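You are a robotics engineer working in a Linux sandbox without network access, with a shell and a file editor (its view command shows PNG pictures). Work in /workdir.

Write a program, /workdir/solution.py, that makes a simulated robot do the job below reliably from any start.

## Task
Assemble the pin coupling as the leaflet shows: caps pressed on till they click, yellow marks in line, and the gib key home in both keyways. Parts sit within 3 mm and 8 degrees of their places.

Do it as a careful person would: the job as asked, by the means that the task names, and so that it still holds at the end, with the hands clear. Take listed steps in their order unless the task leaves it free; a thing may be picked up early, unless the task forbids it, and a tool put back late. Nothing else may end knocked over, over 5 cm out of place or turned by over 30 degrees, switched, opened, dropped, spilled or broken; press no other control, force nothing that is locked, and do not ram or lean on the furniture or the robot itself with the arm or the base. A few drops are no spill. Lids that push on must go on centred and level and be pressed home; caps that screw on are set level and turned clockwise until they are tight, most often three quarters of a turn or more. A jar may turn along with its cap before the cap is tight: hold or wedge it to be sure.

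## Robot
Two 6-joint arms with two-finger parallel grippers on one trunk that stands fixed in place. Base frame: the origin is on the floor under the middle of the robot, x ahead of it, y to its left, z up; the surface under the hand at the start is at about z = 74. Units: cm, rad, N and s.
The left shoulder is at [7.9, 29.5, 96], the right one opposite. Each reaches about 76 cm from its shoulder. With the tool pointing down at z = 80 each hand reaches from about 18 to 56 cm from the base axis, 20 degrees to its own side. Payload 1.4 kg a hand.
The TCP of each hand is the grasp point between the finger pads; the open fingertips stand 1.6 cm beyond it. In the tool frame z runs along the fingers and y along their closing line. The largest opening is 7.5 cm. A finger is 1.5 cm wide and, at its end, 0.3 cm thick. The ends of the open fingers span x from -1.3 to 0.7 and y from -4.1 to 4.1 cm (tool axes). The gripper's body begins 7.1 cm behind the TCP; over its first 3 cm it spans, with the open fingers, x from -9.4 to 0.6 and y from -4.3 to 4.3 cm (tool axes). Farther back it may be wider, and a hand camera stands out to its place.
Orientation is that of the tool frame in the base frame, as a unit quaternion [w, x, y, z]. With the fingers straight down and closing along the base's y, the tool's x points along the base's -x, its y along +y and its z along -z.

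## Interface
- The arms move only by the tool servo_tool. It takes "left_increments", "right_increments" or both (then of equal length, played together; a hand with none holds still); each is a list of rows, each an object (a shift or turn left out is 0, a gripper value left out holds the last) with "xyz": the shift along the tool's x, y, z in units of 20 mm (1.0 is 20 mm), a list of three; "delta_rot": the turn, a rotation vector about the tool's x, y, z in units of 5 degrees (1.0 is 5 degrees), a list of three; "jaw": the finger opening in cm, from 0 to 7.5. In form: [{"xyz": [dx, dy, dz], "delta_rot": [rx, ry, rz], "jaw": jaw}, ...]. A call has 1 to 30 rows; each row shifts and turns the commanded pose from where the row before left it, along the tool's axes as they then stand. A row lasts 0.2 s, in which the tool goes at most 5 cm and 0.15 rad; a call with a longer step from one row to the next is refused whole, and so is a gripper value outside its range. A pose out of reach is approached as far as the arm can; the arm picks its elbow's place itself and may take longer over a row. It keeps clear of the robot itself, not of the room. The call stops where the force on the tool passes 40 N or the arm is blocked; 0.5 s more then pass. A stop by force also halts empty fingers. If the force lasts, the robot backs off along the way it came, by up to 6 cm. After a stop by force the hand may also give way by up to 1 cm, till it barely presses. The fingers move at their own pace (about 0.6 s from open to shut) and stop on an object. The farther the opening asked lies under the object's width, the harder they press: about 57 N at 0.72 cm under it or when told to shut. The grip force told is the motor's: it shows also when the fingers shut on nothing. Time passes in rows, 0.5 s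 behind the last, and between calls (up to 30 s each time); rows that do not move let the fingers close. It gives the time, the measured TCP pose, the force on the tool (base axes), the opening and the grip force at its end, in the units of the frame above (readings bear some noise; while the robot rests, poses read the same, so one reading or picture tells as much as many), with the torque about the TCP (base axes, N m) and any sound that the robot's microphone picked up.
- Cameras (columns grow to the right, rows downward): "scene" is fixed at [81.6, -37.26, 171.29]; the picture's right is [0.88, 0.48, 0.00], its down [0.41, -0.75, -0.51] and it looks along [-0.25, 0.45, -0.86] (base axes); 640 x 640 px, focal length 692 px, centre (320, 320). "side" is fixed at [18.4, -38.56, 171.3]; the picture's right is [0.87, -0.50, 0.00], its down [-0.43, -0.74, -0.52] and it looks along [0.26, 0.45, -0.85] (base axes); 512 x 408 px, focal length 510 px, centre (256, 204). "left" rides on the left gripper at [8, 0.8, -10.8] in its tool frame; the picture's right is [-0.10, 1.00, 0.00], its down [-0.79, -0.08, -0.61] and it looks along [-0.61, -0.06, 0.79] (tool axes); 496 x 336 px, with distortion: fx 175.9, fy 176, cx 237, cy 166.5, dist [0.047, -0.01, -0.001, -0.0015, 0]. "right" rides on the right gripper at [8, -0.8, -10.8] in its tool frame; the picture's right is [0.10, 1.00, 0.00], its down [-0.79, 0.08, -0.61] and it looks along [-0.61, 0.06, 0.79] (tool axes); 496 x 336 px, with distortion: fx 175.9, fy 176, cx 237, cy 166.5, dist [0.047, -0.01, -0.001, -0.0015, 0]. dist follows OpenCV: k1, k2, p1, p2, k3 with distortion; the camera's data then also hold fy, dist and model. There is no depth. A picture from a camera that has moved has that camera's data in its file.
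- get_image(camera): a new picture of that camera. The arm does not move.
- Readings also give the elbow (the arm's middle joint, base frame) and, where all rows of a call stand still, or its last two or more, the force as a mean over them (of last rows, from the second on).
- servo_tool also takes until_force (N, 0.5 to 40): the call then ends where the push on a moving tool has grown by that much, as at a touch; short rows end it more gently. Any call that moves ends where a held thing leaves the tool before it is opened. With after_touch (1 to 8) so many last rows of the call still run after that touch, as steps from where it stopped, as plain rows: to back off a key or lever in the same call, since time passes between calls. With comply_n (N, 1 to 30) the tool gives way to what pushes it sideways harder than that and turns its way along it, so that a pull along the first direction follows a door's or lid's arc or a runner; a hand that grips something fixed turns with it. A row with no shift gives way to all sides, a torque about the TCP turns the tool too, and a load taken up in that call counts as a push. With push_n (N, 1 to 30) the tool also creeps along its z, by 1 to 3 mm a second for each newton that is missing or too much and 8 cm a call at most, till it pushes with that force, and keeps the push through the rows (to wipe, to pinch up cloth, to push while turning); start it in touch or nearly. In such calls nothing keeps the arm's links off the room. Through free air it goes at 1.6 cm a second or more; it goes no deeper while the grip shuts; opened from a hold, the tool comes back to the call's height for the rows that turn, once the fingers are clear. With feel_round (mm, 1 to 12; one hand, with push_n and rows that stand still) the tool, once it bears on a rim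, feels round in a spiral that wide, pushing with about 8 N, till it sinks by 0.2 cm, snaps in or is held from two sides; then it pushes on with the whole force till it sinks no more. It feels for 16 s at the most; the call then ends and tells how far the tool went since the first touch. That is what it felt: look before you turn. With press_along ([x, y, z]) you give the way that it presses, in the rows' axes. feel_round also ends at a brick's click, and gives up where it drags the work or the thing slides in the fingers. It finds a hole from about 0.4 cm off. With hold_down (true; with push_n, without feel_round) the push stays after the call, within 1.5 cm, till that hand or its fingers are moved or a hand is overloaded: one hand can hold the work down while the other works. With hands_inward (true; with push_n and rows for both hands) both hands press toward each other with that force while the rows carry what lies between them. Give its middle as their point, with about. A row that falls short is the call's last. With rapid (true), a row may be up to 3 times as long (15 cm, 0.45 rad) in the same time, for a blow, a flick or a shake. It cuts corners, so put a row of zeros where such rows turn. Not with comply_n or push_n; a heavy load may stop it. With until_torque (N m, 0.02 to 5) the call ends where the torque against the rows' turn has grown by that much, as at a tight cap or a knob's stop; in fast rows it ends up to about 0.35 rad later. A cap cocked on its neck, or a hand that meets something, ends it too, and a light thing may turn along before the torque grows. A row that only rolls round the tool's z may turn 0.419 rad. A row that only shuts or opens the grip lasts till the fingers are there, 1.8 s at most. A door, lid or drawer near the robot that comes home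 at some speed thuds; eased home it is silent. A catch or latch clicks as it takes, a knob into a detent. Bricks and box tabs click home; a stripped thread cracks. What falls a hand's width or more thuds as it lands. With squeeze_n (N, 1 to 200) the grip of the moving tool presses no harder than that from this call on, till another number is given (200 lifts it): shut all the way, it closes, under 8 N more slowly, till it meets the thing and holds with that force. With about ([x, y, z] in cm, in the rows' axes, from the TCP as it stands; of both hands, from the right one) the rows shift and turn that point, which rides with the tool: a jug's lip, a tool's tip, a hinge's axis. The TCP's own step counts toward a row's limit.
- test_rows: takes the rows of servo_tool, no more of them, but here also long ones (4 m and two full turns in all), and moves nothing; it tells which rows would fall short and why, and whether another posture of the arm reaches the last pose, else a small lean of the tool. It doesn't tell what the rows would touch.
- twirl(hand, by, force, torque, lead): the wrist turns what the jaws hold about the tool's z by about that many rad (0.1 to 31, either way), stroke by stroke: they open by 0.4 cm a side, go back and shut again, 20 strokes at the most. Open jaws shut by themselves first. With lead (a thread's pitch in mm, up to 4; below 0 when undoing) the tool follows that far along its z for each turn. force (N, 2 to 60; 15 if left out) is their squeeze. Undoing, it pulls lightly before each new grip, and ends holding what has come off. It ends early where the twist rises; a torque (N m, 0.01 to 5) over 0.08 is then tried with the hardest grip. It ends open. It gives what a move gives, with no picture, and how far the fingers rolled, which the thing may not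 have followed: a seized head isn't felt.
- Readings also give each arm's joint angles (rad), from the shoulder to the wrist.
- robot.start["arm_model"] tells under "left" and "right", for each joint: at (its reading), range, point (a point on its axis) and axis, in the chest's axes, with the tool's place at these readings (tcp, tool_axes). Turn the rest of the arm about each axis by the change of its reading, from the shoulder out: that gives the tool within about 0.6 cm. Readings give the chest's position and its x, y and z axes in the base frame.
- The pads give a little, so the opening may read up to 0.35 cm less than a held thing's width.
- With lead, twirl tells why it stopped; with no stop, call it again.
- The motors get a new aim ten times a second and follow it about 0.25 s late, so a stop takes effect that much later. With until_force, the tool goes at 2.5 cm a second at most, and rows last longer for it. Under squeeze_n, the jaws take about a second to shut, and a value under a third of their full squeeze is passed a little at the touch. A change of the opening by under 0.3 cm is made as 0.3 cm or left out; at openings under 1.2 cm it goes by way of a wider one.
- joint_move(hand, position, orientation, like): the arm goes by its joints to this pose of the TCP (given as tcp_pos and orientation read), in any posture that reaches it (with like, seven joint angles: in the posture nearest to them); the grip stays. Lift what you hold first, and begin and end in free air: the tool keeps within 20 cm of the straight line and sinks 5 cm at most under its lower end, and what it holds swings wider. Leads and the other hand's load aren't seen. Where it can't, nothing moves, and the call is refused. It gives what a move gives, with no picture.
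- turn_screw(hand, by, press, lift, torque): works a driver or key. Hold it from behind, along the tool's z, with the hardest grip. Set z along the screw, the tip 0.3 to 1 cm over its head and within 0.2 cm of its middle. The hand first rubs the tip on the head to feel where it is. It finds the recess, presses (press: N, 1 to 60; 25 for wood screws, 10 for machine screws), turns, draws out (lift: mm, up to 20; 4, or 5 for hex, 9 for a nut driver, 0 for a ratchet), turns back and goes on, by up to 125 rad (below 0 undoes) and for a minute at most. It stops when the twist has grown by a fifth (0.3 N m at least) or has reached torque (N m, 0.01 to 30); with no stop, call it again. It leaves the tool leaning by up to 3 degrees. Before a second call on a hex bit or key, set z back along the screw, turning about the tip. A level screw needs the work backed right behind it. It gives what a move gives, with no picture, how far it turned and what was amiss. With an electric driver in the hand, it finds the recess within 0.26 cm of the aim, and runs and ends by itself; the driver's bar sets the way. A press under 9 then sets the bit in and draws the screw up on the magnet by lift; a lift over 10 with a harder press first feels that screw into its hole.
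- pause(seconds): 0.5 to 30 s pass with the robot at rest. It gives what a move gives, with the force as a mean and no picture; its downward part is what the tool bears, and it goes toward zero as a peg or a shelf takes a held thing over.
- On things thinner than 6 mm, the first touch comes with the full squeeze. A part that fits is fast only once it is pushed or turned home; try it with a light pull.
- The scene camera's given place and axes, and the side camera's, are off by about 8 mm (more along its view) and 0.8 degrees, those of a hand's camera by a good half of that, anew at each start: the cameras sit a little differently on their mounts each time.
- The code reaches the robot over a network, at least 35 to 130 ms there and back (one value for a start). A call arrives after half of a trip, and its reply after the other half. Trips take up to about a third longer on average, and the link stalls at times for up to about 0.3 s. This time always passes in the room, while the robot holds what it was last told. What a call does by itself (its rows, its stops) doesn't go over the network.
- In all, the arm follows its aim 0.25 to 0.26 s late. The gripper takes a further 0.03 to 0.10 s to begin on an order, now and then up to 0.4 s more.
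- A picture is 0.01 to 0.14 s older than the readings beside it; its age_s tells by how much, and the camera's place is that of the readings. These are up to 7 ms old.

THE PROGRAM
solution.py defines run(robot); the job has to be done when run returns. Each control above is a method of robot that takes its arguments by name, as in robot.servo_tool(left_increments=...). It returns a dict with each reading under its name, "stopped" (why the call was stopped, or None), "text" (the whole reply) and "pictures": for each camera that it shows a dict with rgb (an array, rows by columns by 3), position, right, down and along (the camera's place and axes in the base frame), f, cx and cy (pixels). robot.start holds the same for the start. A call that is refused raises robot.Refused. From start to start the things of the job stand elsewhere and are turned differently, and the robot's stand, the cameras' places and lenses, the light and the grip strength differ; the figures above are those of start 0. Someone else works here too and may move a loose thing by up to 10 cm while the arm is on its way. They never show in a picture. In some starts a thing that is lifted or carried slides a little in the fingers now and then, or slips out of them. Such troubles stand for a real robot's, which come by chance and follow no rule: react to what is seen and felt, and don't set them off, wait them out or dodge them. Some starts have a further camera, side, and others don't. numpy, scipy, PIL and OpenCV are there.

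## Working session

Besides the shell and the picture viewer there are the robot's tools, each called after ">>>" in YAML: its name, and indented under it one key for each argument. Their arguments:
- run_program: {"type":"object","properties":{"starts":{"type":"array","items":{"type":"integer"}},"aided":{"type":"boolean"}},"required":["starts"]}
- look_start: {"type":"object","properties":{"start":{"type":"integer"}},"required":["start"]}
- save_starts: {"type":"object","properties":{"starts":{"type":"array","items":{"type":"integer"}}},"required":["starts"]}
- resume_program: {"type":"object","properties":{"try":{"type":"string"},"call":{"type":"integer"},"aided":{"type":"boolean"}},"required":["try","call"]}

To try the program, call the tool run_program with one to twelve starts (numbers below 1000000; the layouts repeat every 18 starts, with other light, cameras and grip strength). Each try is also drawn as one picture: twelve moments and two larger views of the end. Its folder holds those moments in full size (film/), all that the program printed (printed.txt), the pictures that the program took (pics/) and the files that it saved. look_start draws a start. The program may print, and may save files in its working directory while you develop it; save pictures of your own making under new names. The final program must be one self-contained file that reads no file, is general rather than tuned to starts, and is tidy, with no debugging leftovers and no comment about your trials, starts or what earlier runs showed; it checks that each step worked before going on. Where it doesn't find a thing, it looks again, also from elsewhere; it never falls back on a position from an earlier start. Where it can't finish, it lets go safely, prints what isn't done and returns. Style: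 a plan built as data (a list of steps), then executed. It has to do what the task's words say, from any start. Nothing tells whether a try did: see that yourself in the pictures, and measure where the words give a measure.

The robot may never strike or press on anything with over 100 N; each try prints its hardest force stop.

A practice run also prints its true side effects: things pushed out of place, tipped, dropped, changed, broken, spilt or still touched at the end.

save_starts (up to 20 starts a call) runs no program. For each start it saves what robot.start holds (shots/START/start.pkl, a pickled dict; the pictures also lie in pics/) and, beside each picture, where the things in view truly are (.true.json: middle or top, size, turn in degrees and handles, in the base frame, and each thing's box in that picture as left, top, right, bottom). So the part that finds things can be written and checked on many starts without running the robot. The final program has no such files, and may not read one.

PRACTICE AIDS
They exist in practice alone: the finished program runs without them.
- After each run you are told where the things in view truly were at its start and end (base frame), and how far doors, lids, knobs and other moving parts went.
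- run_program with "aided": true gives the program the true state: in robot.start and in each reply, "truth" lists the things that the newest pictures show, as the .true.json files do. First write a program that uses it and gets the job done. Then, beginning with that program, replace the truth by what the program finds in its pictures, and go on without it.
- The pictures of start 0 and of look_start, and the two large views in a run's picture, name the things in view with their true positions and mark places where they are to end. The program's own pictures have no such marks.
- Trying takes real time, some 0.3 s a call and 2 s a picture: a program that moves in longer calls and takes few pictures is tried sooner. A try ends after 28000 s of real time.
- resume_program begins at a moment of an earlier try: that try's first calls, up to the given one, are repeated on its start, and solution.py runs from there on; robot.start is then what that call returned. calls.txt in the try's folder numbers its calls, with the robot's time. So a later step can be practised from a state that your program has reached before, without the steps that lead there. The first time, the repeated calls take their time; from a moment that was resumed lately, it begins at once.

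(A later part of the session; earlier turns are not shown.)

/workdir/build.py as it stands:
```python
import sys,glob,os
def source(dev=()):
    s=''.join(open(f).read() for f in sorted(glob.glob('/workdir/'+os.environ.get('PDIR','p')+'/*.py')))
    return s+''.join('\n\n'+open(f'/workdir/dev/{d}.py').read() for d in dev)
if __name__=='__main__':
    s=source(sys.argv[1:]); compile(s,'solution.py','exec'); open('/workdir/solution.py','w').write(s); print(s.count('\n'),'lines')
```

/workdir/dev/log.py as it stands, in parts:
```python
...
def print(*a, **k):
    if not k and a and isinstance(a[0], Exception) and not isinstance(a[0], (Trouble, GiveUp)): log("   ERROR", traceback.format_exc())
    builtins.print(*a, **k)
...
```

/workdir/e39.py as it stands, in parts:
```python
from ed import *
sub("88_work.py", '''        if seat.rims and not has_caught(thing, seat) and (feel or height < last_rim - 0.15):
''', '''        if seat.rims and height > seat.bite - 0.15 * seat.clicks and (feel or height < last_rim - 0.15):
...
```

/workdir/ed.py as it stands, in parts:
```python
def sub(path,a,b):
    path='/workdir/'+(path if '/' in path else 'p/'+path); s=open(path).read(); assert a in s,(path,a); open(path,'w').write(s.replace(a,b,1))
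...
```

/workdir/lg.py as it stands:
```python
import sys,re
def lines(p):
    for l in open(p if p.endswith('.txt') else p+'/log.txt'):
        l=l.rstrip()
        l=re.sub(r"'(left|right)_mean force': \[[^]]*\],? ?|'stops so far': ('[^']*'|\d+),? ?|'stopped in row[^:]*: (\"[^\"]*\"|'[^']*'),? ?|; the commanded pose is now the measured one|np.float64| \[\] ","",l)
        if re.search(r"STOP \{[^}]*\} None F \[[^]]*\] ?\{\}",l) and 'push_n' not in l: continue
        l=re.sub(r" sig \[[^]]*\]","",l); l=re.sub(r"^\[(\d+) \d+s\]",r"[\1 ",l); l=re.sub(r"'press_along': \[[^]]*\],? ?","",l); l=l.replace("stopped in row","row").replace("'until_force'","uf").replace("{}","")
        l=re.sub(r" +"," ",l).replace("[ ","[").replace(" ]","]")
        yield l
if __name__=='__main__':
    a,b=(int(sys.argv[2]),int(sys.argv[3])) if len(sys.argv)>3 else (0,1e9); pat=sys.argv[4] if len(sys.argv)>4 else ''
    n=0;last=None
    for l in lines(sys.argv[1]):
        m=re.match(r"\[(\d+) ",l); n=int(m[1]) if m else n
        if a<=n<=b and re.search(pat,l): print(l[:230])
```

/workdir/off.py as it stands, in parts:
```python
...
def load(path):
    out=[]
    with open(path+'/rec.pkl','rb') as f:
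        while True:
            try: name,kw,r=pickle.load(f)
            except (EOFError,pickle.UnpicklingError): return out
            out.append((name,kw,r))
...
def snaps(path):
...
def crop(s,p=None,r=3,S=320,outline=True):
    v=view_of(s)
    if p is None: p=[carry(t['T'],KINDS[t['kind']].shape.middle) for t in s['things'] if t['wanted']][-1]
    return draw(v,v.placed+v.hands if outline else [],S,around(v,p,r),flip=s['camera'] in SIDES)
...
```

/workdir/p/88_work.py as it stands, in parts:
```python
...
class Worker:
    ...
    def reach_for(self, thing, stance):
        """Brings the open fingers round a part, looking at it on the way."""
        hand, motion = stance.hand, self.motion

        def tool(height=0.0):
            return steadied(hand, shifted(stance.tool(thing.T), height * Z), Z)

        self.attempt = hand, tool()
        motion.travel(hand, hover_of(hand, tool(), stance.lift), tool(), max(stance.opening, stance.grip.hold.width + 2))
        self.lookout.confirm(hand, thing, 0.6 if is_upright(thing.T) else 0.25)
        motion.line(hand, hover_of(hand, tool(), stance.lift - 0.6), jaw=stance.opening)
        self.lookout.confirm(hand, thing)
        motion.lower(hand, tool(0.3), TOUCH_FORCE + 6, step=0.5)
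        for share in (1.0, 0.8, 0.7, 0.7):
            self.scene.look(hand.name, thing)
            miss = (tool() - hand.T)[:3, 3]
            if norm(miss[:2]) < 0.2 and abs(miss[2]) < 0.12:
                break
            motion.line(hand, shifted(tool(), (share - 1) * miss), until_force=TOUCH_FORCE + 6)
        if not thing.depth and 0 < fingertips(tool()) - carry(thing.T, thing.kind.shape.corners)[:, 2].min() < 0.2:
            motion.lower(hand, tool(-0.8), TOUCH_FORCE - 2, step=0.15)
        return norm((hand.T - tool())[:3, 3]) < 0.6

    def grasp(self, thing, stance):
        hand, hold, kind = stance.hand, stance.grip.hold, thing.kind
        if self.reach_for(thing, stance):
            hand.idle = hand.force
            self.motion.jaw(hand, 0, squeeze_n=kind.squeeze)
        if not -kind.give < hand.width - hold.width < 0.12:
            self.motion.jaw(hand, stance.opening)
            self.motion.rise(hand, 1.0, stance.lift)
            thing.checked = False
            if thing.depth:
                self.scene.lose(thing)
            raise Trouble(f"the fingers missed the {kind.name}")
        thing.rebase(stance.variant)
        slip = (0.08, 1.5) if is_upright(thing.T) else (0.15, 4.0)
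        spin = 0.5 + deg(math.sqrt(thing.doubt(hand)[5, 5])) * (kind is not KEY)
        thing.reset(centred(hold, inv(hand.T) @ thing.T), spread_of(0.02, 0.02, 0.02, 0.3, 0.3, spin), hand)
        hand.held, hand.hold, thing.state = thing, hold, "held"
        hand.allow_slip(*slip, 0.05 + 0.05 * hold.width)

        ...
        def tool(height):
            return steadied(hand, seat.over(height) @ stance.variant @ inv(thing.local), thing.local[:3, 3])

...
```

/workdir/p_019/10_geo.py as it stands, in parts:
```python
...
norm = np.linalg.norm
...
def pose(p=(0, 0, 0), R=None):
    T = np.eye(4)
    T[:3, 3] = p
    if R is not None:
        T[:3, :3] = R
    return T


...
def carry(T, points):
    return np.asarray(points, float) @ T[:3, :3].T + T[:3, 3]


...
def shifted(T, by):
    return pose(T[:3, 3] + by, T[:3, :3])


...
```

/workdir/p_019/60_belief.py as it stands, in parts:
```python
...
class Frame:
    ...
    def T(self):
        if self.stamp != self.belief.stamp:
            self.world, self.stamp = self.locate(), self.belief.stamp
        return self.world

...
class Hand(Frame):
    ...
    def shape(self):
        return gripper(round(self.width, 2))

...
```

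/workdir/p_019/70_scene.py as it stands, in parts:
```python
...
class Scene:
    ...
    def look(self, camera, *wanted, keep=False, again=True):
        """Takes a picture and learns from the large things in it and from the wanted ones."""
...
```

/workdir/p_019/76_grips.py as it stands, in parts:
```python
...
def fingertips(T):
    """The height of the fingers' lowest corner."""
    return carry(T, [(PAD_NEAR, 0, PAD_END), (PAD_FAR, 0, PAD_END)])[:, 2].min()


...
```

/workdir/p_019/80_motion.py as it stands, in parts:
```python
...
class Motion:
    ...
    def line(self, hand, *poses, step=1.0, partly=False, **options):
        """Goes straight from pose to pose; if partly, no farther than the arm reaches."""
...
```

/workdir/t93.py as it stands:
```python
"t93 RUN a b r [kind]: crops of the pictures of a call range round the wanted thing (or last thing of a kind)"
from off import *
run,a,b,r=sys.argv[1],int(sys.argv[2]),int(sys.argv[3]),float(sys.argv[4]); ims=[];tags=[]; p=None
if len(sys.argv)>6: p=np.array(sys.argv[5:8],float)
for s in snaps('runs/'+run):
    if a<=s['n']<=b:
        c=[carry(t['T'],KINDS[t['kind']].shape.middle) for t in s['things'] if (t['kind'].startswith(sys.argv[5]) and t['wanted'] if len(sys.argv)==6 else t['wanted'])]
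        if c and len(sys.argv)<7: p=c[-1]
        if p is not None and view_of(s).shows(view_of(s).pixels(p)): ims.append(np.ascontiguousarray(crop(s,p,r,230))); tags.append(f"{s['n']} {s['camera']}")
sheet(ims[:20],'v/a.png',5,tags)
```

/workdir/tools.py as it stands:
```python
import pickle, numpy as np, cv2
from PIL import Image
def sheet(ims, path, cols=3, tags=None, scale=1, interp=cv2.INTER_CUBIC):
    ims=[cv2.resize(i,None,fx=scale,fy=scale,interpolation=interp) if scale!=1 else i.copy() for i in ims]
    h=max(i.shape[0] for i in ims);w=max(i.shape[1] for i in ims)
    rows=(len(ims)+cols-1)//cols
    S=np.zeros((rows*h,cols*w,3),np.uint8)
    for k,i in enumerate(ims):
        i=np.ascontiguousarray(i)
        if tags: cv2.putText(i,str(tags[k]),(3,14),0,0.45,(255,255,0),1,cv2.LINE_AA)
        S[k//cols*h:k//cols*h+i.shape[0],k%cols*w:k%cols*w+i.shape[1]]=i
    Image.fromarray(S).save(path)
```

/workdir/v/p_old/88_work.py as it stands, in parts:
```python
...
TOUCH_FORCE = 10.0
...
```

```bash
cd /workdir && cat > t121.py <<'EOF'
"t121 RUN a b: the servo calls with readings"
from off import *
run,a,b=sys.argv[1],int(sys.argv[2]),int(sys.argv[3])
for n,(name,kw,r) in enumerate(load('runs/'+run)):
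    if a<=n<=b and name!='get_image':
        h='left' if 'left_increments' in kw else 'right'; rows=kw.get(h+'_increments',[])
        print(n,name,h,len(rows),{k:v for k,v in kw.items() if 'incr' not in k},'sum',np.sum([x.get('xyz',[0,0,0]) for x in rows],0)*2 if rows else '','tcp',np.array(r[h+'_tcp_pos']),'F',r[h+'_ft_force'],'w',r[h+'_grip_width'],'ff',r[h+'_finger_force'],(r['stopped'] or '')[:50])
EOF
python3 -W ignore t121.py 019_start141 566 622 | cut -c1-260;  python3 -W ignore t93.py 019_start141 569 619 3 cap
```

```text
566 servo_tool right 1 {} sum [0.42 0.14 0.64] tcp [ 31.73 -28.42  77.92] F [0.3, -0.6, 0.6] w 3.0 ff 0.1 
568 servo_tool right 4 {'until_force': 14.0} sum [ 0.35 -0.1   1.14] tcp [ 32.   -28.44  76.76] F [-0.3, -0.3, 1.2] w 3.0 ff 0.0 
570 servo_tool right 1 {'until_force': 14.0} sum [ 0.12 -0.1   0.28] tcp [ 32.02 -28.51  76.6 ] F [-0.5, 0.1, 6.3] w 3.0 ff 0.0 stopped in row 1 (right hand): the force on the to
572 servo_tool right 1 {'until_force': 14.0} sum [ 0.04 -0.07  0.11] tcp [ 32.03 -28.52  76.57] F [-4.7, -0.5, 8.7] w 2.98 ff 0.0 
574 servo_tool right 1 {'until_force': 14.0} sum [ 0.04 -0.03  0.08] tcp [ 32.02 -28.47  76.53] F [-4.1, 0.0, 18.9] w 2.98 ff 0.1 
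576 servo_tool right 1 {'squeeze_n': 35} sum [0 0 0] tcp [ 32.06 -28.43  76.57] F [-2.1, 0.5, 10.9] w 1.95 ff 4.3 stopped in row 1 (right hand): the force on the to
577 servo_tool right 1 {} sum [0 0 0] tcp [ 32.07 -28.28  76.59] F [-4.2, 0.6, 13.1] w 3.02 ff 0.1 
578 servo_tool right 4 {} sum [-1.23  0.13 -1.91] tcp [ 32.22 -28.36  78.74] F [-0.1, 0.7, -1.4] w 3.04 ff 0.0 
579 servo_tool right 18 {} sum [-0.52 -0.29 -1.11] tcp [ 30.79 -28.63  79.86] F [0.1, 0.4, 2.0] w 7.5 ff 0.0 
581 servo_tool right 21 {} sum [-2.34  2.5   0.09] tcp [ 33.63 -27.49  80.55] F [0.1, -1.0, 1.8] w 7.5 ff 0.1 
583 servo_tool right 17 {} sum [-7.05  0.5   0.04] tcp [ 34.62 -33.38  81.79] F [0.4, 0.0, 1.0] w 7.5 ff 0.0 
585 servo_tool right 14 {} sum [2.03 0.41 3.43] tcp [ 36.05 -31.56  78.23] F [0.7, -1.2, 0.4] w 3.65 ff 0.0 
587 servo_tool right 1 {} sum [ 0.19 -0.3   0.39] tcp [ 35.89 -31.71  77.8 ] F [1.0, 0.5, 1.9] w 3.04 ff 0.0 
589 servo_tool right 4 {'until_force': 14.0} sum [ 0.58 -0.14  1.08] tcp [ 35.89 -31.8   76.52] F [-0.2, 0.4, 1.5] w 3.04 ff 0.0 
591 servo_tool right 1 {'until_force': 14.0} sum [0.25 0.15 0.17] tcp [ 35.88 -31.65  76.38] F [-4.0, 0.3, 10.8] w 3.04 ff 0.7 
593 servo_tool right 1 {'until_force': 14.0} sum [0.08 0.02 0.1 ] tcp [ 35.86 -31.64  76.33] F [-5.4, 1.0, 17.3] w 3.04 ff 0.0 
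595 servo_tool right 1 {'until_force': 14.0} sum [0.06 0.02 0.09] tcp [ 35.86 -31.62  76.31] F [-5.4, 0.2, 19.7] w 3.04 ff 0.2 
597 servo_tool right 1 {'until_force': 14.0} sum [0.06 0.02 0.1 ] tcp [ 35.85 -31.63  76.27] F [-7.3, 1.1, 25.1] w 3.04 ff 0.0 
598 servo_tool right 1 {'squeeze_n': 35} sum [0 0 0] tcp [ 36.05 -31.61  76.41] F [-0.6, 2.1, 8.5] w 2.02 ff 0.0 stopped in row 1 (right hand): the force on the to
599 servo_tool right 1 {} sum [0 0 0] tcp [ 35.76 -31.84  76.42] F [-1.8, -0.4, 8.4] w 3.0 ff 0.2 
600 servo_tool right 4 {} sum [-1.09  0.21 -1.83] tcp [ 36.1  -31.8   78.44] F [0.2, 0.8, -1.4] w 3.02 ff 0.1 
601 servo_tool right 18 {} sum [ 0.1  -1.59 -2.  ] tcp [ 35.05 -31.16  80.1 ] F [1.6, 0.1, -1.1] w 7.5 ff 0.1 
603 servo_tool right 20 {} sum [-2.03  2.56  0.7 ] tcp [ 37.48 -31.61  80.05] F [-0.5, -0.4, 1.0] w 7.5 ff 0.1 
605 servo_tool right 28 {} sum [-0.33 -5.68 -2.27] tcp [ 35.68 -28.87  81.59] F [2.9, 0.2, -0.5] w 7.5 ff 0.1 
607 servo_tool right 13 {} sum [1.17 4.55 2.46] tcp [ 31.92 -29.23  78.28] F [3.3, 0.3, -1.8] w 3.59 ff 0.1 
609 servo_tool right 1 {} sum [0.18 0.32 0.63] tcp [ 31.82 -28.86  77.75] F [-1.1, 0.0, 1.8] w 3.0 ff 0.0 
611 servo_tool right 4 {'until_force': 14.0} sum [ 0.42 -0.    1.08] tcp [ 32.02 -28.7   76.67] F [-0.4, -1.1, 1.6] w 3.0 ff 0.1 
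613 servo_tool right 1 {'until_force': 14.0} sum [ 0.26 -0.05  0.25] tcp [ 32.02 -28.78  76.45] F [0.6, 0.4, 2.6] w 3.0 ff 0.4 stopped in row 1 (right hand): the force on the to
615 servo_tool right 1 {'until_force': 14.0} sum [ 0.1  -0.05  0.09] tcp [ 31.99 -28.73  76.4 ] F [-3.5, -0.7, 10.3] w 3.0 ff 0.1 
617 servo_tool right 1 {'until_force': 14.0} sum [ 0.14 -0.08  0.04] tcp [ 31.98 -28.86  76.37] F [-4.9, 0.0, 15.0] w 3.0 ff 0.1 
619 servo_tool right 1 {'until_force': 14.0} sum [ 0.09 -0.02  0.06] tcp [ 31.98 -28.88  76.32] F [-7.1, 0.1, 23.7] w 2.98 ff 0.1 
620 servo_tool right 1 {'squeeze_n': 35} sum [0 0 0] tcp [ 32.1  -28.91  76.34] F [-4.4, -0.2, 21.8] w 1.51 ff 33.6 
621 servo_tool right 4 {} sum [-1.02 -0.02 -1.9 ] tcp [ 31.94 -28.94  78.17] F [0.9, 0.5, -2.2] w 1.49 ff 34.1 
```

View /workdir/v/a.png

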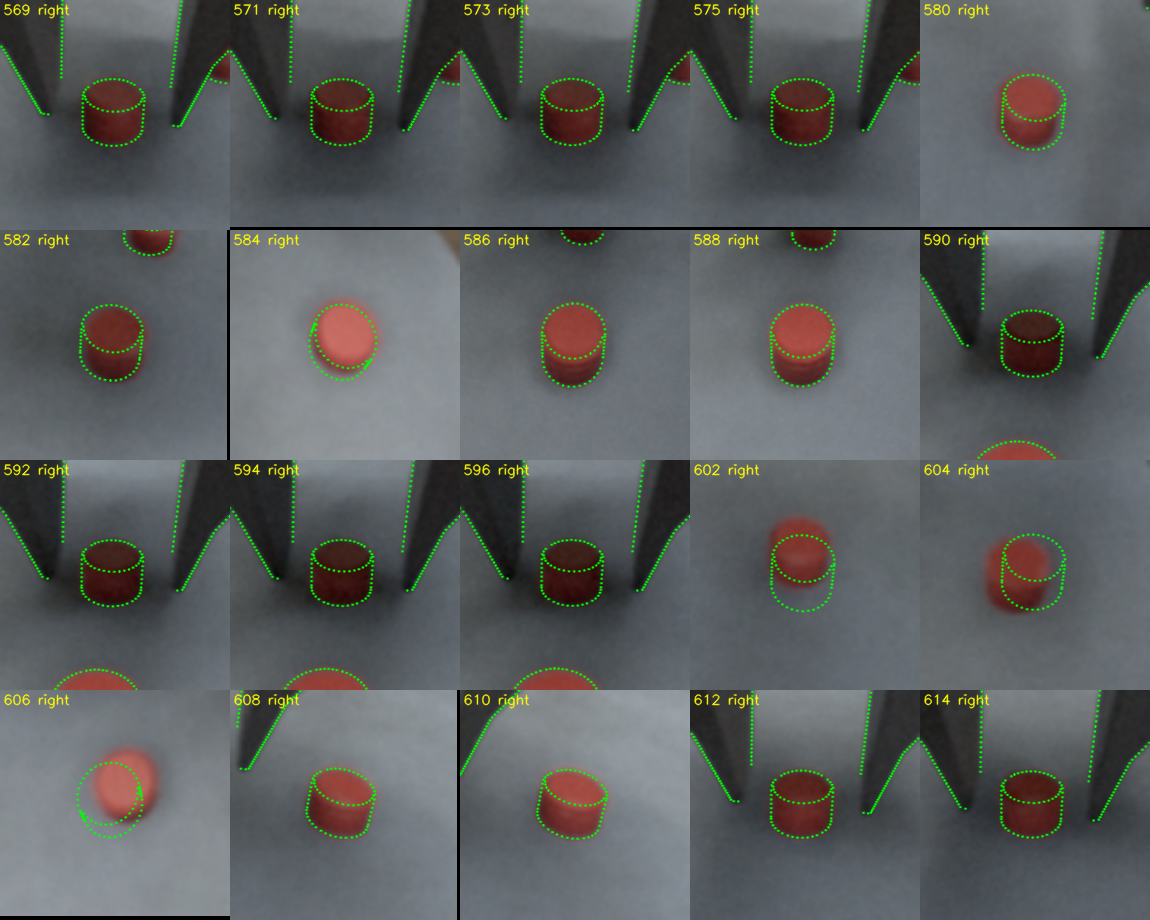

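```bash
cd /workdir && cat > e40.py <<'EOF'
from ed import *
sub("88_work.py", '''        for share in (1.0, 0.8, 0.7, 0.7):
            self.scene.look(hand.name, thing)
            miss = (tool() - hand.T)[:3, 3]
            if norm(miss[:2]) < 0.2 and abs(miss[2]) < 0.12:
                break
            motion.line(hand, shifted(tool(), (share - 1) * miss), until_force=TOUCH_FORCE + 6)
        if not thing.depth and 0 < fingertips(tool()) - carry(thing.T, thing.kind.shape.corners)[:, 2].min() < 0.2:
''', '''        hand.idle = hand.force
        for share in (1.0, 0.8, 0.7, 0.7):
            self.scene.look(hand.name, thing)
            miss = (tool() - hand.T)[:3, 3] * (1, 1, not hand.bears())
            if norm(miss[:2]) < 0.2 and abs(miss[2]) < 0.12:
                break
            motion.line(hand, pose(hand.T[:3, 3] + share * miss, tool()[:3, :3]), until_force=TOUCH_FORCE + 6)
        spare = fingertips(tool()) - carry(thing.T, thing.kind.shape.corners)[:, 2].min()
        if 0 < spare < 0.2 and not thing.depth and not hand.bears():
''')
EOF
sed -n 122,242p p/60_belief.py
```

```text
OFFSETS = np.radians([0.6, 0.6, 0.6, 2.5, 2.0, 2.5])        # how far each joint may be from its motor's angle
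SAGS = np.radians([0.3, 0.0, 0.4, 0.8])                     # how far joints 2 to 5 give under their usual load
DRIFT = np.radians([0.1, 0.12, 0.15, 0.25, 0.25, 0.25])     # how far each joint strays from the model with posture
STRETCH = np.array([0, -0.4, 0.8, -0.4, 0, 0])              # and more where the true and the reckoned bend differ
JITTER = np.radians([0.11, 0.06, 0.06, 0.09, 0.08, 0.08])   # and from one move to the next
PLAY = np.radians([0.11, 0, 0, 0, 0, 0])                    # how far its link trails its reading
LAG = np.radians([0.03, 0.2, 0.07, 0.21, 0.2, 0.2])         # and its reading its command

# The robot tells the tool's place with a fixed shift, which makes up for the offsets in its usual posture.
SHIFT, SHIFT_RATES = (0, 0, 0.3), np.degrees([[0, 0.3, 0.6, 0.42, 0, 0], [0] * 6, [0, 0.3, 0.23, -0.06, 0, 0]])


class Hand(Frame):
    """The true tool frame of one arm. Its errors: a shift, 6 joint offsets, 4 sags and 6 passing joint errors."""

    def __init__(self, belief, name, reply):
        sizes = np.diag(np.r_[0.25, 0.3, 0.2, OFFSETS, np.radians([0.5] * 4), DRIFT])
        sizes[:3, 3:9] = SHIFT_RATES * OFFSETS
        super().__init__(belief, None, sizes @ sizes.T)
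        self.name, self.side = name, SIDES[name]
        self.errors, self.play, self.lag = np.r_[SHIFT, np.zeros(6), SAGS, np.zeros(6)], np.zeros(6), np.zeros(6)
        self.held, self.hold, self.finger_looks = None, None, 0
        self.read(reply)
        self.idle = self.force     # what the force reads while nothing pushes on the hand
        self.camera = Frame(belief, mount_of(self.side), spread_of(0.3, 0.3, 0.7, 0.45, 0.45, 0.45), self)

    def read(self, reply):
        w, x, y, z = reply[self.name + "_orientation"]
        self.told = pose(reply[self.name + "_tcp_pos"], Rotation.from_quat([x, y, z, w]).as_matrix())
        self.width, self.force = reply[self.name + "_grip_width"], np.array(reply[self.name + "_ft_force"])
        self.correct(0.0)
        self.shares = self.shares_at(self.q)
        self.belief.stamp += 1

    def correct(self, errors):
        self.errors = self.errors + errors
        self.q = angles_of(self.side, shifted(self.told, self.errors[:3]))     # of the motors

    def shares_at(self, q):
        """How each of the arm's errors adds to each joint's angle."""
        tool, places, axes = chain(self.side, q)
        rates = sag_rates(places, axes, tool, self.held.kind.mass if self.held else 0.0)
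        return np.c_[np.zeros((6, 3)), np.eye(6), np.eye(6)[:, 1:5] * rates, np.eye(6)]

    @property
    def true_q(self):
        return self.q + self.shares @ self.errors - self.play

    def locate(self):
        tool, self.places, self.axes = chain(self.side, self.true_q)
        return tool

    def rates(self):
        self.locate()
        J = np.zeros((6, len(self.belief.P)))
        J[:, self.at] = np.r_[np.cross(self.places, self.axes).T, self.axes.T] @ self.shares
        J[:3, self.at[:3]] = np.eye(3)
        return J

    def stir(self, travel, strain=1.0):
        """After a move in which the joints went that far, the passing errors are known less well."""
        keep = 0.97 * math.exp(-norm(travel) / 0.6)
        self.errors[-6:] *= keep
        stretch = STRETCH * np.subtract(*self.bends(self.q)) ** 2
        drift = np.diag(DRIFT ** 2) + np.outer(stretch, stretch)
        self.belief.loosen(self.at[-6:], (1 - keep ** 2) * drift + np.diag(strain * JITTER) ** 2, keep)
        self.belief.stamp += 1

    def reading_for(self, q):
        """Where the motors stand, but for their play, when the joints truly stand at q."""
        return q - self.shares_at(q - self.shares @ self.errors) @ self.errors

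    def bends(self, q):
        """The elbow's bend when the motors stand at q: as it is, and as the robot reckons it from the pose that it tells."""
        (x, y, z), bend = self.errors[:3], q[2] - FOREARM_BEND
        out = UPPER_ARM * math.sin(q[1]) + FOREARM * math.sin(q[1] + bend) - x * math.cos(q[0]) - y * math.sin(q[0])
        return bend, bend_for(out, UPPER_ARM * math.cos(q[1]) + FOREARM * math.cos(q[1] + bend) - z)

    def leeway_at(self, q):
        """How far the joints and their motors are from their limits when the joints truly stand at q.
        The elbow counts by the turn of the hand that it could make up for."""
        motors = q - self.shares @ self.errors
        return min((np.minimum(motors, q + 0.03) - LOW).min(), (HIGH - np.maximum(motors, q - 0.03)).min(), 0.3 * (min(self.bends(motors)) - 0.2))

    @property
    def shape(self):
        return gripper(round(self.width, 2))

    def grips(self, hold):
        return 0.7 * hold.width - 0.2 < self.width < hold.width + 0.3

    def balls(self, q=None):
        """The balls round the arm at true joint angles, and round where its motors then put it."""
        q = self.true_q if q is None else q
        return np.array([arm_balls(self.side, q), arm_balls(self.side, q - self.shares @ self.errors)])

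    def allow_slip(self, shift, angle, along_sight=0.0):
        """The held part may have slid and turned between the pads, and more so where the hand's camera can't tell."""
        pads = inv(self.held.local) @ pose(carry(self.held.local, self.hold.pinch))
        sight = np.r_[along_sight * unit(carry(inv(self.held.local), self.camera.local[:3, 3]) - self.hold.pinch), 0, 0, 0]
        self.held.loosen(spread_in(pads, spread_of(shift, 0.1 * shift, shift, 0.1 * angle, angle, 0.1 * angle)) + np.outer(sight, sight))


def arm_balls(side, q):
    """Balls that take in an arm: x, y, z and radius."""
    tool, places, axes = chain(side, q)
    links = [(places[1], places[2], 4.5), (places[2], places[3], 5.5), (places[3], places[4], 5.0),
             (places[4], carry(tool, (-4.4, 0, -7)), 5.5)]
    balls = [np.r_[a + (b - a) * s, r] for a, b, r in links for s in np.linspace(0, 1, int(norm(b - a) / 4) + 2)]
    hand = [(-1.5, 0, -2, 3.8), (-4.4, 4, -6.5, 4.5), (-4.4, -4, -6.5, 4.5), (3.5, 0, -12, 1.8), (8.4, 0, -11.8, 2.5)]
    balls.append(np.r_[places[4] + WRIST_MOTOR * axes[4], 3.5])
    return np.array(balls + [np.r_[carry(tool, b[:3]), b[3]] for b in hand])


def arm_shape(side, q):
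    """An arm's links, the motor on its wrist and its camera, roughly, in the base frame."""
    tool, places, axes = chain(side, q)
    star = np.vstack([np.eye(3), -np.eye(3), unit(block((-1, 1), (-1, 1), (-1, 1)).corners)])
    links = [(a, b, 5.0) for a, b in zip(places[1:4], places[2:5])] + [(places[4], places[4] + WRIST_MOTOR * axes[4], 4.5)]
    return Shape(*[Hull(np.vstack([a + r * star, b + r * star])) for a, b, r in links],
                 *[Hull(carry(tool, solid.corners)) for solid in HAND_CAMERA])
```

```bash
cd /workdir && python3 -W ignore lg.py runs/019_start137 900 1400 'STEP|PICK|PUT|TROUBLE|insert|judge|forget|FOUND|INSPECT|STOP|picked|keyway' | cut -c1-170 | uniq | head -110
```

```text
[908 picked w 1.92 grip err mm/deg [-0.15 -0.27 0.92 -0.26 0.15 -0.24]
[910 PUT shaft [36. -18. 74.] () None
[913 STOP {uf: 8.0} row 15 (right hand): force F [2. 1.1 3.4]
[914 insert -> True {'feel': False}
[917 judge 0.93 [0.93] at [0.52 1.02 0.48] lean 0
[919 judge 1.45 [1.45] at [0.3 0.67 0.8] lean 0
[923 forget shaft [36.03 -17.98 74.09]
[923 TROUBLE the shaft isn't where it was
[934 FOUND ('shaft', array([36.03, -17.97, 77.12]), 'axis', array([0., 0., 1.]), 1.18, [0.74, 0.52, None])
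[940 forget shaft [36.02 -17.97 74.02]
[940 INSPECTED ('shaft', array([35.99, -17.96, 77.11]), 'axis', array([0., 0., 1.]), 1.45, [0.25, 0.62, 0.59])
[942 PICK shaft [35.99 -17.94 74.02] right tilt 25 head 62 open 3.4 cost 0.3
[944 forget shaft [35.99 -17.94 74.02]
[944 TROUBLE the shaft isn't where it was
[955 FOUND ('shaft', array([36.01, -17.97, 77.12]), 'axis', array([0., -0., 1.]), 1.36, [0.74, 0.52, None])
[961 forget shaft [36.01 -17.97 74.02]
[961 INSPECTED ('shaft', array([36.01, -17.97, 77.11]), 'axis', array([0., 0., 1.]), 1.47, [0.26, 0.59, 0.67])
[990 PICK shaft [36.03 -17.95 74.04] right tilt 15 head 120 open 3.4 cost 0.7
[999 picked w 1.9 grip err mm/deg [0.57 0.33 0.5 -0.05 0.08 0.22]
[1001 PUT shaft [46.21 -5.8 80.84] (2.8,) upper half
[1009 STOP {uf: 8.0} row 15 (right hand): force F [-2.2 -2.3 -1.]
[1011 insert -> True {'feel': False}
[1015 judge 1.55 [1.55, 1.57] at [-0.09 -0.06 -0.12] lean 0
[1019 STEP gib key
[1019 PICK gib key [59.26 7.33 74.53] left tilt 31 head -53 open 3.1 cost 2.2
[1029 picked w 0.48 grip err mm/deg [0. -1.85 -0.52 -0.06 0. 0.]
[1031 PUT gib key [33.01 14.07 74.62] (1.4,) pin rack
[1042 STOP {uf: 8.0} row 10 (left hand): force F [3. -0.7 0.8]
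[1044 insert -> True {'feel': False}
[1049 judge 1.71 [1.12, 1.87] at [0. 0. 6.] lean 0
[1049 PICK gib key [33.16 14.41 75.22] right tilt 40 head 90 open 2.0 cost 0.9
[1064 picked w 0.48 grip err mm/deg [0. 1.52 -1.19 0.31 -0. 0.]
[1066 PUT gib key [46.2 -6.84 81.14] (5.9, 2.5) upper half
[1086 STOP {uf: 8.0} row 3 (right hand): force F [-3.4 0.3 0.1]
[1089 STOP {uf: 13.0} row 4 (right hand): force F [-6. 0.5 -0.7]
[1091 insert -> False {'feel': False}
[1108 STOP {uf: 8.0} row 5 (right hand): force F [1. -0.9 -0.5]
[1111 STOP {uf: 13.0} row 5 (right hand): force F [-3.4 -0.4 -2.4]
[1114 STOP {'push_n': 12.0, 'feel_round': 3} None F [1.8 -1.6 4.4]{'the right tool went since the first touch': [-0.03, -0.12, -0.09]}
[1117 insert -> False {'feel': True}
[1141 STOP {uf: 8.0} row 5 (right hand): force F [2.1 0.1 1.4]
[1144 STOP {uf: 13.0} row 5 (right hand): force F [-2.5 0.1 1.2]
[1147 STOP {'push_n': 12.0, 'feel_round': 3} None F [-2. -0.7 6.2]{'the right tool went since the first touch': [0.04, -0.09, -0.11]}
[1150 insert -> False {'feel': True}
[1152 TROUBLE the gib key doesn't go in
[1152 PUT gib key [33.13 14.36 74.6] (1.4,) pin rack
[1163 STOP {uf: 8.0} row 11 (right hand): force F [1.8 2.4 0.1]
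[1165 insert -> True {'feel': False}
[1170 judge 1.78 [1.55, 1.75] at [-0. -2.16 0.34] lean 18
[1170 PICK gib key [33.46 14.84 74.65] right tilt 51 head 61 open 2.0 cost 1.3
[1179 picked w 0.48 grip err mm/deg [0. 0.18 0.08 0.17 -0. 0.]
[1181 PUT gib key [46.2 -6.86 81.14] (5.9, 2.5) upper half
[1198 STOP {uf: 8.0} row 7 (right hand): force F [-4.4 -0.5 1.2]
[1201 STOP {uf: 13.0} row 5 (right hand): force F [-9.3 -0.7 -1.4]
[1204 STOP {'push_n': 12.0, 'feel_round': 3} None F [-8.1 -1.6 9.7]{'the right tool went since the first touch': [0.07, 0.14, -0.15]}
[1207 insert -> False {'feel': False}
[1219 STOP {uf: 8.0} row 7 (right hand): force F [-2.8 -1.7 1.1]
[1222 STOP {uf: 13.0} row 6 (right hand): force F [-3.2 -1.8 -0.8]
[1225 STOP {'push_n': 12.0, 'feel_round': 3} None F [1.2 1.2 8.2]{'the right tool went since the first touch': [0.03, -0.03, -0.08]}
[1228 insert -> False {'feel': True}
[1246 STOP {uf: 8.0} row 7 (right hand): force F [-4.7 -2.7 -0.1]
[1249 STOP {uf: 13.0} row 5 (right hand): force F [-4.7 -1.4 0.4]
[1252 STOP {'push_n': 12.0, 'feel_round': 3} None F [-5.1 -0.3 8.5]{'the right tool went since the first touch': [0.03, 0.04, -0.07]}
[1255 insert -> False {'feel': True}
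[1257 TROUBLE the gib key doesn't go in
[1257 PUT gib key [33.33 14.62 74.63] (1.4,) pin rack
[1265 STOP {uf: 8.0} row 6 (right hand): force F [3.2 2. -0.4]
[1268 STOP {uf: 13.0} row 5 (right hand): force F [0.7 1.1 -1.2]
[1270 insert -> False {'feel': False}
[1278 STOP {uf: 8.0} row 6 (right hand): force F [2.6 2.2 -0.8]
[1281 STOP {'push_n': 12.0, 'feel_round': 3} None F [0.6 -0.1 9.4]{'the right tool went since the first touch': [-0.01, 0.03, -0.11]}
[1284 insert -> True {'feel': True}
[1289 judge 1.46 [1.81, 0.55] at [0.56 2.64 1.35] lean 15
[1291 judge 1.67 [1.67] at [0.76 2.05 1.03] lean 15
[1291 PICK gib key [33.31 14.62 74.74] right tilt 47 head 61 open 2.0 cost 1.1
[1300 picked w 0.48 grip err mm/deg [0. 0.5 1.15 0.28 -0. 0.]
[1302 PUT gib key [46.19 -6.86 81.14] (5.9, 2.5) upper half
[1325 STOP {uf: 8.0} row 13 (right hand): force F [3.4 -1.2 -0.5]
[1327 insert -> True {'feel': False}
[1328 STOP {'push_n': 20, } None F [0.6 -10.9 16.6]
[1332 STOP {'push_n': 25, } None F [0.5 -17. 23.3]
[1340 judge 1.81 [1.87, 1.5] at [0.11 -0.1 0.76] lean 0
```

```bash
cd /workdir && cat >> e40.py <<'EOF'
sub("60_belief.py", '''    def grips(self, hold):''', '''    def bears(self):
        """Whether the hand has come to rest on something."""
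        return (self.force - self.idle)[2] > 6

    def grips(self, hold):''')
EOF
python3 e40.py; python3 -W ignore lg.py runs/019_start137 1066 1340 'PUT|obs|insert|STOP|watch' | cut -c1-150 | uniq | head -100
```

```text
[1066 PUT gib key [46.2 -6.84 81.14] (5.9, 2.5) upper half
[1068 watch from [-28.74 8.35 15.79] right tilt 41 head 90
[1070 obs off [4.36 -2.74 72.9] lean 0.2 yaw 0.1 low:0.65/2 upp:0.68/17 gib:0.95/1 | low:0.72/4 upp:0.67/0
[1073 obs off [0.3 0.22 69.19] lean 0.4 yaw 0.3 low:0.55/2 upp:0.68/12 gib:0.96/1 | low:0.73/1 upp:0.67/1 gib:0.24/1
[1076 obs off [0.05 0.13 64.7] lean 0.5 yaw 0.6 low:0.55/1 upp:0.67/7 gib:0.92/0 | low:0.70/1 upp:0.65/3 gib:0.31/1
[1079 obs off [0.38 -2.69 29.28] lean 0.9 yaw 0.2 low:0.70/1 upp:0.42/1 gib:0.89/0 | low:0.72/1 upp:0.51/1
[1082 obs off [0.6 -1.01 29.35] lean 1.3 yaw 0.0 low:0.72/1 upp:0.37/0 gib:0.89/0 | low:0.72/1 upp:0.42/0
[1085 obs off [0.22 -0.52 29.44] lean 0.5 yaw -0.0 low:0.70/2 upp:0.37/1 gib:0.88/0 | low:0.72/2 upp:0.45/0
[1086 STOP {uf: 8.0} row 3 (right hand): force F [-3.4 0.3 0.1]
[1088 obs off [0.42 0.47 29.58] lean 0.3 yaw -0.2 low:0.72/0 upp:0.36/0 gib:0.93/0 | low:0.71/2 upp:0.43/0
[1089 STOP {uf: 13.0} row 4 (right hand): force F [-6. 0.5 -0.7]
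[1091 obs off [0.13 -1.13 28.67] lean 0.1 yaw 0.1 low:0.70/0 upp:0.39/1 gib:0.87/0 | low:0.72/1 upp:0.48/1
[1091 insert -> False {'feel': False}
[1093 watch from [-29.03 8.25 15.74] right tilt 42 head 89
[1095 obs off [-1.37 2.8 71.34] lean 2.1 yaw 0.1 low:0.52/0 upp:0.68/4 gib:0.95/0 | low:0.72/1 upp:0.65/1 gib:0.30/1
[1098 obs off [-0.78 -1.15 65.63] lean 0.5 yaw 0.1 low:0.65/0 upp:0.68/10 gib:0.96/0 | low:0.71/1 upp:0.65/1 gib:0.30/0
[1101 obs off [1.08 -0.38 62.2] lean 0.7 yaw 0.1 low:0.62/1 upp:0.67/5 gib:0.94/0 | low:0.72/1 upp:0.65/1 gib:0.29/0
[1104 obs off [0.21 -1.58 32.24] lean 0.9 yaw -0.0 low:0.70/1 upp:0.39/1 gib:0.96/1 | low:0.72/2 upp:0.48/1
[1107 obs off [0.16 -0.46 29.4] lean 1.0 yaw 0.1 low:0.71/2 upp:0.34/1 gib:0.96/1 | low:0.72/2 upp:0.39/0
[1108 STOP {uf: 8.0} row 5 (right hand): force F [1. -0.9 -0.5]
[1110 obs off [0.51 -0.32 29.32] lean 1.1 yaw -0.1 low:0.73/0 upp:0.34/1 gib:0.92/1 | low:0.72/1 upp:0.39/0
[1111 STOP {uf: 13.0} row 5 (right hand): force F [-3.4 -0.4 -2.4]
[1113 obs off [0.52 -0.91 29.3] lean 1.1 yaw -0.1 low:0.71/0 upp:0.33/1 gib:0.96/1 | low:0.73/2 upp:0.40/0
[1114 STOP {'push_n': 12.0, 'feel_round': 3} None F [1.8 -1.6 4.4]{'the right tool went since the first touch': [-0.03, -0.12, -0.09]}
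[1117 obs off [0.73 -1.14 28.99] lean 0.9 yaw 0.5 low:0.73/0 upp:0.33/0 gib:0.93/1 | low:0.70/1 upp:0.45/0
[1117 insert -> False {'feel': True}
[1120 watch from [-28.97 8.28 15.81] right tilt 45 head 89
[1122 obs off [-0.51 2.11 69.5] lean 1.0 yaw 0.6 low:0.66/1 upp:0.68/1 gib:0.96/2 | low:0.68/1 upp:0.65/3 gib:0.28/3
[1125 obs off [-0.62 1.55 64.66] lean 1.2 yaw 0.5 low:0.68/0 upp:0.67/5 gib:0.98/1 | low:0.68/1 upp:0.64/2 gib:0.32/1
[1128 obs off [-0. -1.05 63.7] lean 0.2 yaw 0.0 low:0.69/0 upp:0.69/4 gib:0.93/1 | low:0.68/1 upp:0.65/2 gib:0.42/0
[1131 obs off [2.07 -0.22 63.12] lean 0.0 yaw -0.2 low:0.68/1 upp:0.68/6 gib:0.93/1 | low:0.70/1 upp:0.65/2 gib:0.39/0
[1134 obs off [-1.57 -1.47 32.14] lean 0.4 yaw -0.1 low:0.70/0 upp:0.44/3 gib:0.95/0 | low:0.69/1 upp:0.63/1 gib:0.23/0
[1137 obs off [-0.93 -0.48 28.96] lean 0.6 yaw 0.0 low:0.71/0 upp:0.39/0 gib:0.98/0 | low:0.69/1 upp:0.57/1
[1140 obs off [-1.01 -0.77 29.13] lean 0.8 yaw 0.0 low:0.72/0 upp:0.38/1 gib:0.95/1 | low:0.70/1 upp:0.57/1
[1141 STOP {uf: 8.0} row 5 (right hand): force F [2.1 0.1 1.4]
[1143 obs off [0.93 0.36 28.2] lean 0.7 yaw -0.2 low:0.73/0 upp:0.34/1 gib:0.94/4 | low:0.69/1 upp:0.47/0
[1144 STOP {uf: 13.0} row 5 (right hand): force F [-2.5 0.1 1.2]
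[1146 obs off [0.4 0.04 28.42] lean 1.1 yaw -0.2 low:0.71/0 upp:0.33/0 gib:0.96/4 | low:0.72/1 upp:0.44/0
[1147 STOP {'push_n': 12.0, 'feel_round': 3} None F [-2. -0.7 6.2]{'the right tool went since the first touch': [0.04, -0.09, -0.11]}
[1150 obs off [1.37 -1.33 27.72] lean 1.1 yaw 0.5 low:0.71/0 upp:0.32/1 gib:0.92/1 | low:0.70/1 upp:0.53/1
[1150 insert -> False {'feel': True}
[1152 PUT gib key [33.13 14.36 74.6] (1.4,) pin rack
[1154 watch from [-9.85 20.01 28.13] right tilt 47 head 59
[1156 obs off [-0.88 -0.17 23.25] lean 0.4 yaw 0.0 pin:0.83/5 gib:0.99/3 | low:0.79/3 pin:0.89/5
[1159 obs off [-0.28 0.9 20.08] lean 0.4 yaw 0.1 pin:0.81/1 gib:0.99/1 | low:0.76/1 pin:0.89/1
[1162 obs off [0.77 0.54 17.68] lean 0.7 yaw 0.2 pin:0.79/0 gib:0.96/1 | low:0.74/1 pin:0.89/1
[1163 STOP {uf: 8.0} row 11 (right hand): force F [1.8 2.4 0.1]
[1165 obs off [2.53 7.23 -0.06] lean 3.0 yaw 0.1 pin:0.75/21 gib:0.85/1 | low:0.68/1 pin:0.39/1 gib:0.25/0
[1165 insert -> True {'feel': False}
[1170 obs off [-0.83 -2.46 0.61] lean 17.1 yaw 2.5 pin:0.87/4 gib:0.58/2 | pin:0.87/9
[1181 PUT gib key [46.2 -6.86 81.14] (5.9, 2.5) upper half
[1183 watch from [-28.7 8.95 15.9] right tilt 33 head 90
[1185 obs off [-0.8 1.67 71.57] lean 0.2 yaw 0.0 low:0.59/0 upp:0.63/6 gib:0.99/1 | low:0.66/4 upp:0.67/4 gib:0.39/6
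[1188 obs off [-1.3 1.16 64.76] lean 0.3 yaw 0.5 low:0.55/2 upp:0.64/3 gib:0.96/0 | low:0.66/2 upp:0.69/1 gib:0.40/0
[1191 obs off [0.66 0.34 64.23] lean 0.4 yaw 0.7 low:0.59/1 upp:0.64/2 gib:0.94/0 | low:0.65/1 upp:0.67/1 gib:0.32/1
[1194 obs off [1.22 -0.33 31.53] lean 0.4 yaw 0.7 low:0.64/0 upp:0.65/4 gib:0.84/0 | low:0.66/1 upp:0.68/1
[1197 obs off [-0.06 -0.05 29.55] lean 0.7 yaw 0.8 low:0.66/1 upp:0.64/4 gib:0.92/2 | low:0.65/1 upp:0.66/1
[1198 STOP {uf: 8.0} row 7 (right hand): force F [-4.4 -0.5 1.2]
[1200 obs off [0.68 0.29 22.4] lean 0.4 yaw 0.7 low:0.69/2 upp:0.63/4 gib:0.72/1 | low:0.65/1 upp:0.66/1
[1201 STOP {uf: 13.0} row 5 (right hand): force F [-9.3 -0.7 -1.4]
[1203 obs off [-0.41 1.88 22.88] lean 0.3 yaw 0.7 low:0.69/1 upp:0.64/5 gib:0.71/2 | low:0.66/1 upp:0.65/0
[1204 STOP {'push_n': 12.0, 'feel_round': 3} None F [-8.1 -1.6 9.7]{'the right tool went since the first touch': [0.07, 0.14, -0.15]}
[1207 obs off [0.85 4.43 22.01] lean 2.3 yaw 1.1 low:0.70/1 upp:0.63/5 gib:0.74/0 | low:0.64/0 upp:0.64/0
[1207 insert -> False {'feel': False}
[1210 watch from [-29.05 8.99 15.67] right tilt 34 head 89
[1212 obs off [-0.67 2.24 69.8] lean 1.2 yaw 0.2 low:0.59/0 upp:0.64/4 gib:0.96/1 | low:0.66/1 upp:0.68/1 gib:0.54/1
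[1215 obs off [0.38 -0.44 64.75] lean 0.2 yaw -0.1 low:0.56/0 upp:0.65/3 gib:0.91/0 | low:0.64/1 upp:0.69/0 gib:0.30/0
[1218 obs off [-0.42 0.34 30.76] lean 0.4 yaw -0.0 low:0.70/0 upp:0.66/5 gib:0.94/0 | low:0.65/1 upp:0.67/1 gib:0.28/1
[1219 STOP {uf: 8.0} row 7 (right hand): force F [-2.8 -1.7 1.1]
[1221 obs off [0.3 0.84 22.44] lean 0.9 yaw 0.2 low:0.72/1 upp:0.64/5 gib:0.87/1 | low:0.66/1 upp:0.66/0
[1222 STOP {uf: 13.0} row 6 (right hand): force F [-3.2 -1.8 -0.8]
[1224 obs off [0.25 1.16 22.78] lean 1.7 yaw 0.1 low:0.71/1 upp:0.64/5 gib:0.84/1 | low:0.67/1 upp:0.66/0
[1225 STOP {'push_n': 12.0, 'feel_round': 3} None F [1.2 1.2 8.2]{'the right tool went since the first touch': [0.03, -0.03, -0.08]}
[1228 obs off [0.04 -2.38 22.83] lean 3.3 yaw 1.1 low:0.71/2 upp:0.63/5 gib:0.95/0 | low:0.65/1 upp:0.67/0
[1228 insert -> False {'feel': True}
[1231 watch from [-29.02 9.08 15.66] right tilt 35 head 89
[1233 obs off [1.42 0.75 68.74] lean 0.8 yaw -0.1 low:0.56/0 upp:0.65/3 gib:0.96/1 | low:0.67/1 upp:0.69/1 gib:0.53/1
[1236 obs off [-0.42 -0.22 64.59] lean 1.0 yaw 0.1 low:0.61/1 upp:0.66/3 gib:0.93/0 | low:0.65/1 upp:0.69/0 gib:0.37/1
[1239 obs off [0.18 -1.73 30.06] lean 1.1 yaw 0.1 low:0.68/1 upp:0.64/3 gib:0.94/0 | low:0.65/1 upp:0.68/0
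[1242 obs off [0.89 -1.03 29.98] lean 1.2 yaw 0.1 low:0.66/1 upp:0.64/3 gib:0.93/1 | low:0.64/1 upp:0.68/0
[1245 obs off [-0.67 1.28 29.3] lean 0.2 yaw 0.1 low:0.72/1 upp:0.65/3 gib:0.82/1 | low:0.64/1 upp:0.68/1
[1246 STOP {uf: 8.0} row 7 (right hand): force F [-4.7 -2.7 -0.1]
[1248 obs off [-0.09 0.7 22.35] lean 0.5 yaw -0.0 low:0.70/1 upp:0.63/4 gib:0.87/1 | low:0.65/1 upp:0.66/0
[1249 STOP {uf: 13.0} row 5 (right hand): force F [-4.7 -1.4 0.4]
[1251 obs off [0.79 0.16 22.17] lean 0.1 yaw 0.3 low:0.72/1 upp:0.63/3 gib:0.86/2 | low:0.64/1 upp:0.66/0
[1252 STOP {'push_n': 12.0, 'feel_round': 3} None F [-5.1 -0.3 8.5]{'the right tool went since the first touch': [0.03, 0.04, -0.07]}
[1255 obs off [1.14 -1.13 22.62] lean 1.7 yaw 1.2 low:0.70/2 upp:0.62/3 gib:0.92/1 | low:0.65/1 upp:0.66/0
[1255 insert -> False {'feel': True}
[1257 PUT gib key [33.33 14.62 74.63] (1.4,) pin rack
[1259 watch from [-10.11 19.82 28.25] right tilt 37 head 58
[1261 obs off [-1.84 -0.29 22.12] lean 0.6 yaw 0.4 pin:0.85/6 gib:0.98/3 | low:0.46/6 pin:0.77/2
[1264 obs off [1.06 0.1 19.51] lean 0.5 yaw 0.2 pin:0.84/5 gib:0.99/0 | low:0.38/0 pin:0.79/0
[1265 STOP {uf: 8.0} row 6 (right hand): force F [3.2 2. -0.4]
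[1267 obs off [1.96 1.88 12.23] lean 1.6 yaw 0.2 pin:0.82/1 gib:0.92/1 | low:0.43/1 pin:0.89/16
[1268 STOP {uf: 13.0} row 5 (right hand): force F [0.7 1.1 -1.2]
[1270 obs off [-0.46 -2.5 13.22] lean 1.9 yaw -0.7 pin:0.80/13 gib:0.95/0 | low:0.32/0 pin:0.59/1 gib:0.44/7
[1270 insert -> False {'feel': False}
[1272 watch from [-10.18 19.64 28.39] right tilt 34 head 58
[1274 obs off [-0.42 -2.23 26.25] lean 1.5 yaw -0.1 pin:0.85/5 gib:0.92/1 | pin:0.58/1 gib:0.51/3
[1277 obs off [0.77 -0.34 19.1] lean 0.3 yaw -0.2 pin:0.83/6 gib:0.92/0 | pin:0.59/1 gib:0.48/1
```

```bash
cd /workdir && python3 -W ignore t93.py 019_start137 1080 1117 3.2 46.2 -6.85 84
```

```text
(no output)
```

View /workdir/v/a.png

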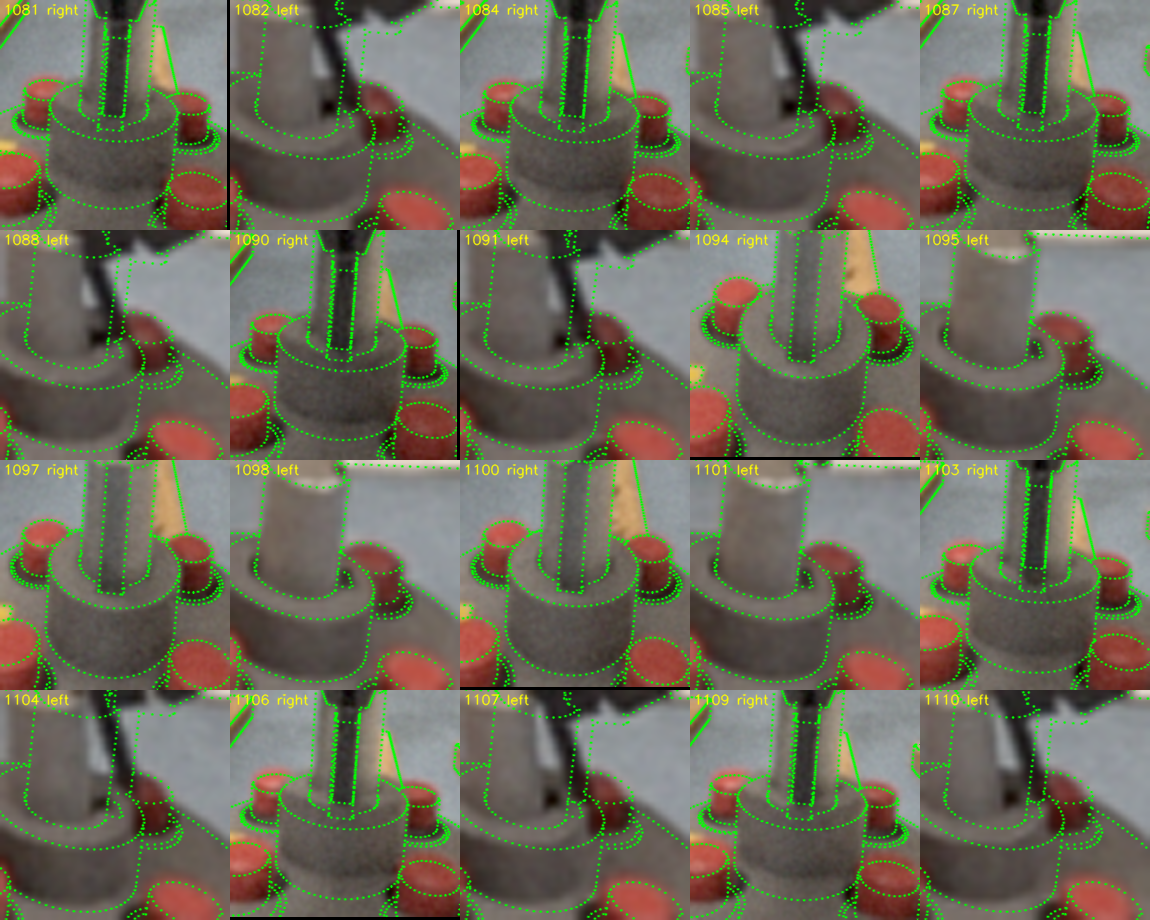

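```bash
cd /workdir && cat > t122.py <<'EOF'
"t122 RUN r x y z n...: crops without and with outlines"
from off import *
run,r=sys.argv[1],float(sys.argv[2]); p=np.array(sys.argv[3:6],float); N=list(map(int,sys.argv[6:])); ims=[];tags=[]
S=[s for s in snaps('runs/'+run) if s['n'] in N]
for o in (False,True):
    for s in S: ims.append(np.ascontiguousarray(crop(s,p,r,min(400,1300//len(S)),o))); tags.append(f"{s['n']} {s['camera']}")
sheet(ims,'v/a.png',len(S),tags)
EOF
python3 -W ignore t122.py 019_start137 3.6 46.2 -6.85 85.5 1191 1196 1197 1199 1200; cp v/a.png v/b.png;  python3 -W ignore t122.py 019_start137 3.6 33.1 14.3 77 1044 1048 1049 1051 1053
```

```text
(no output)
```

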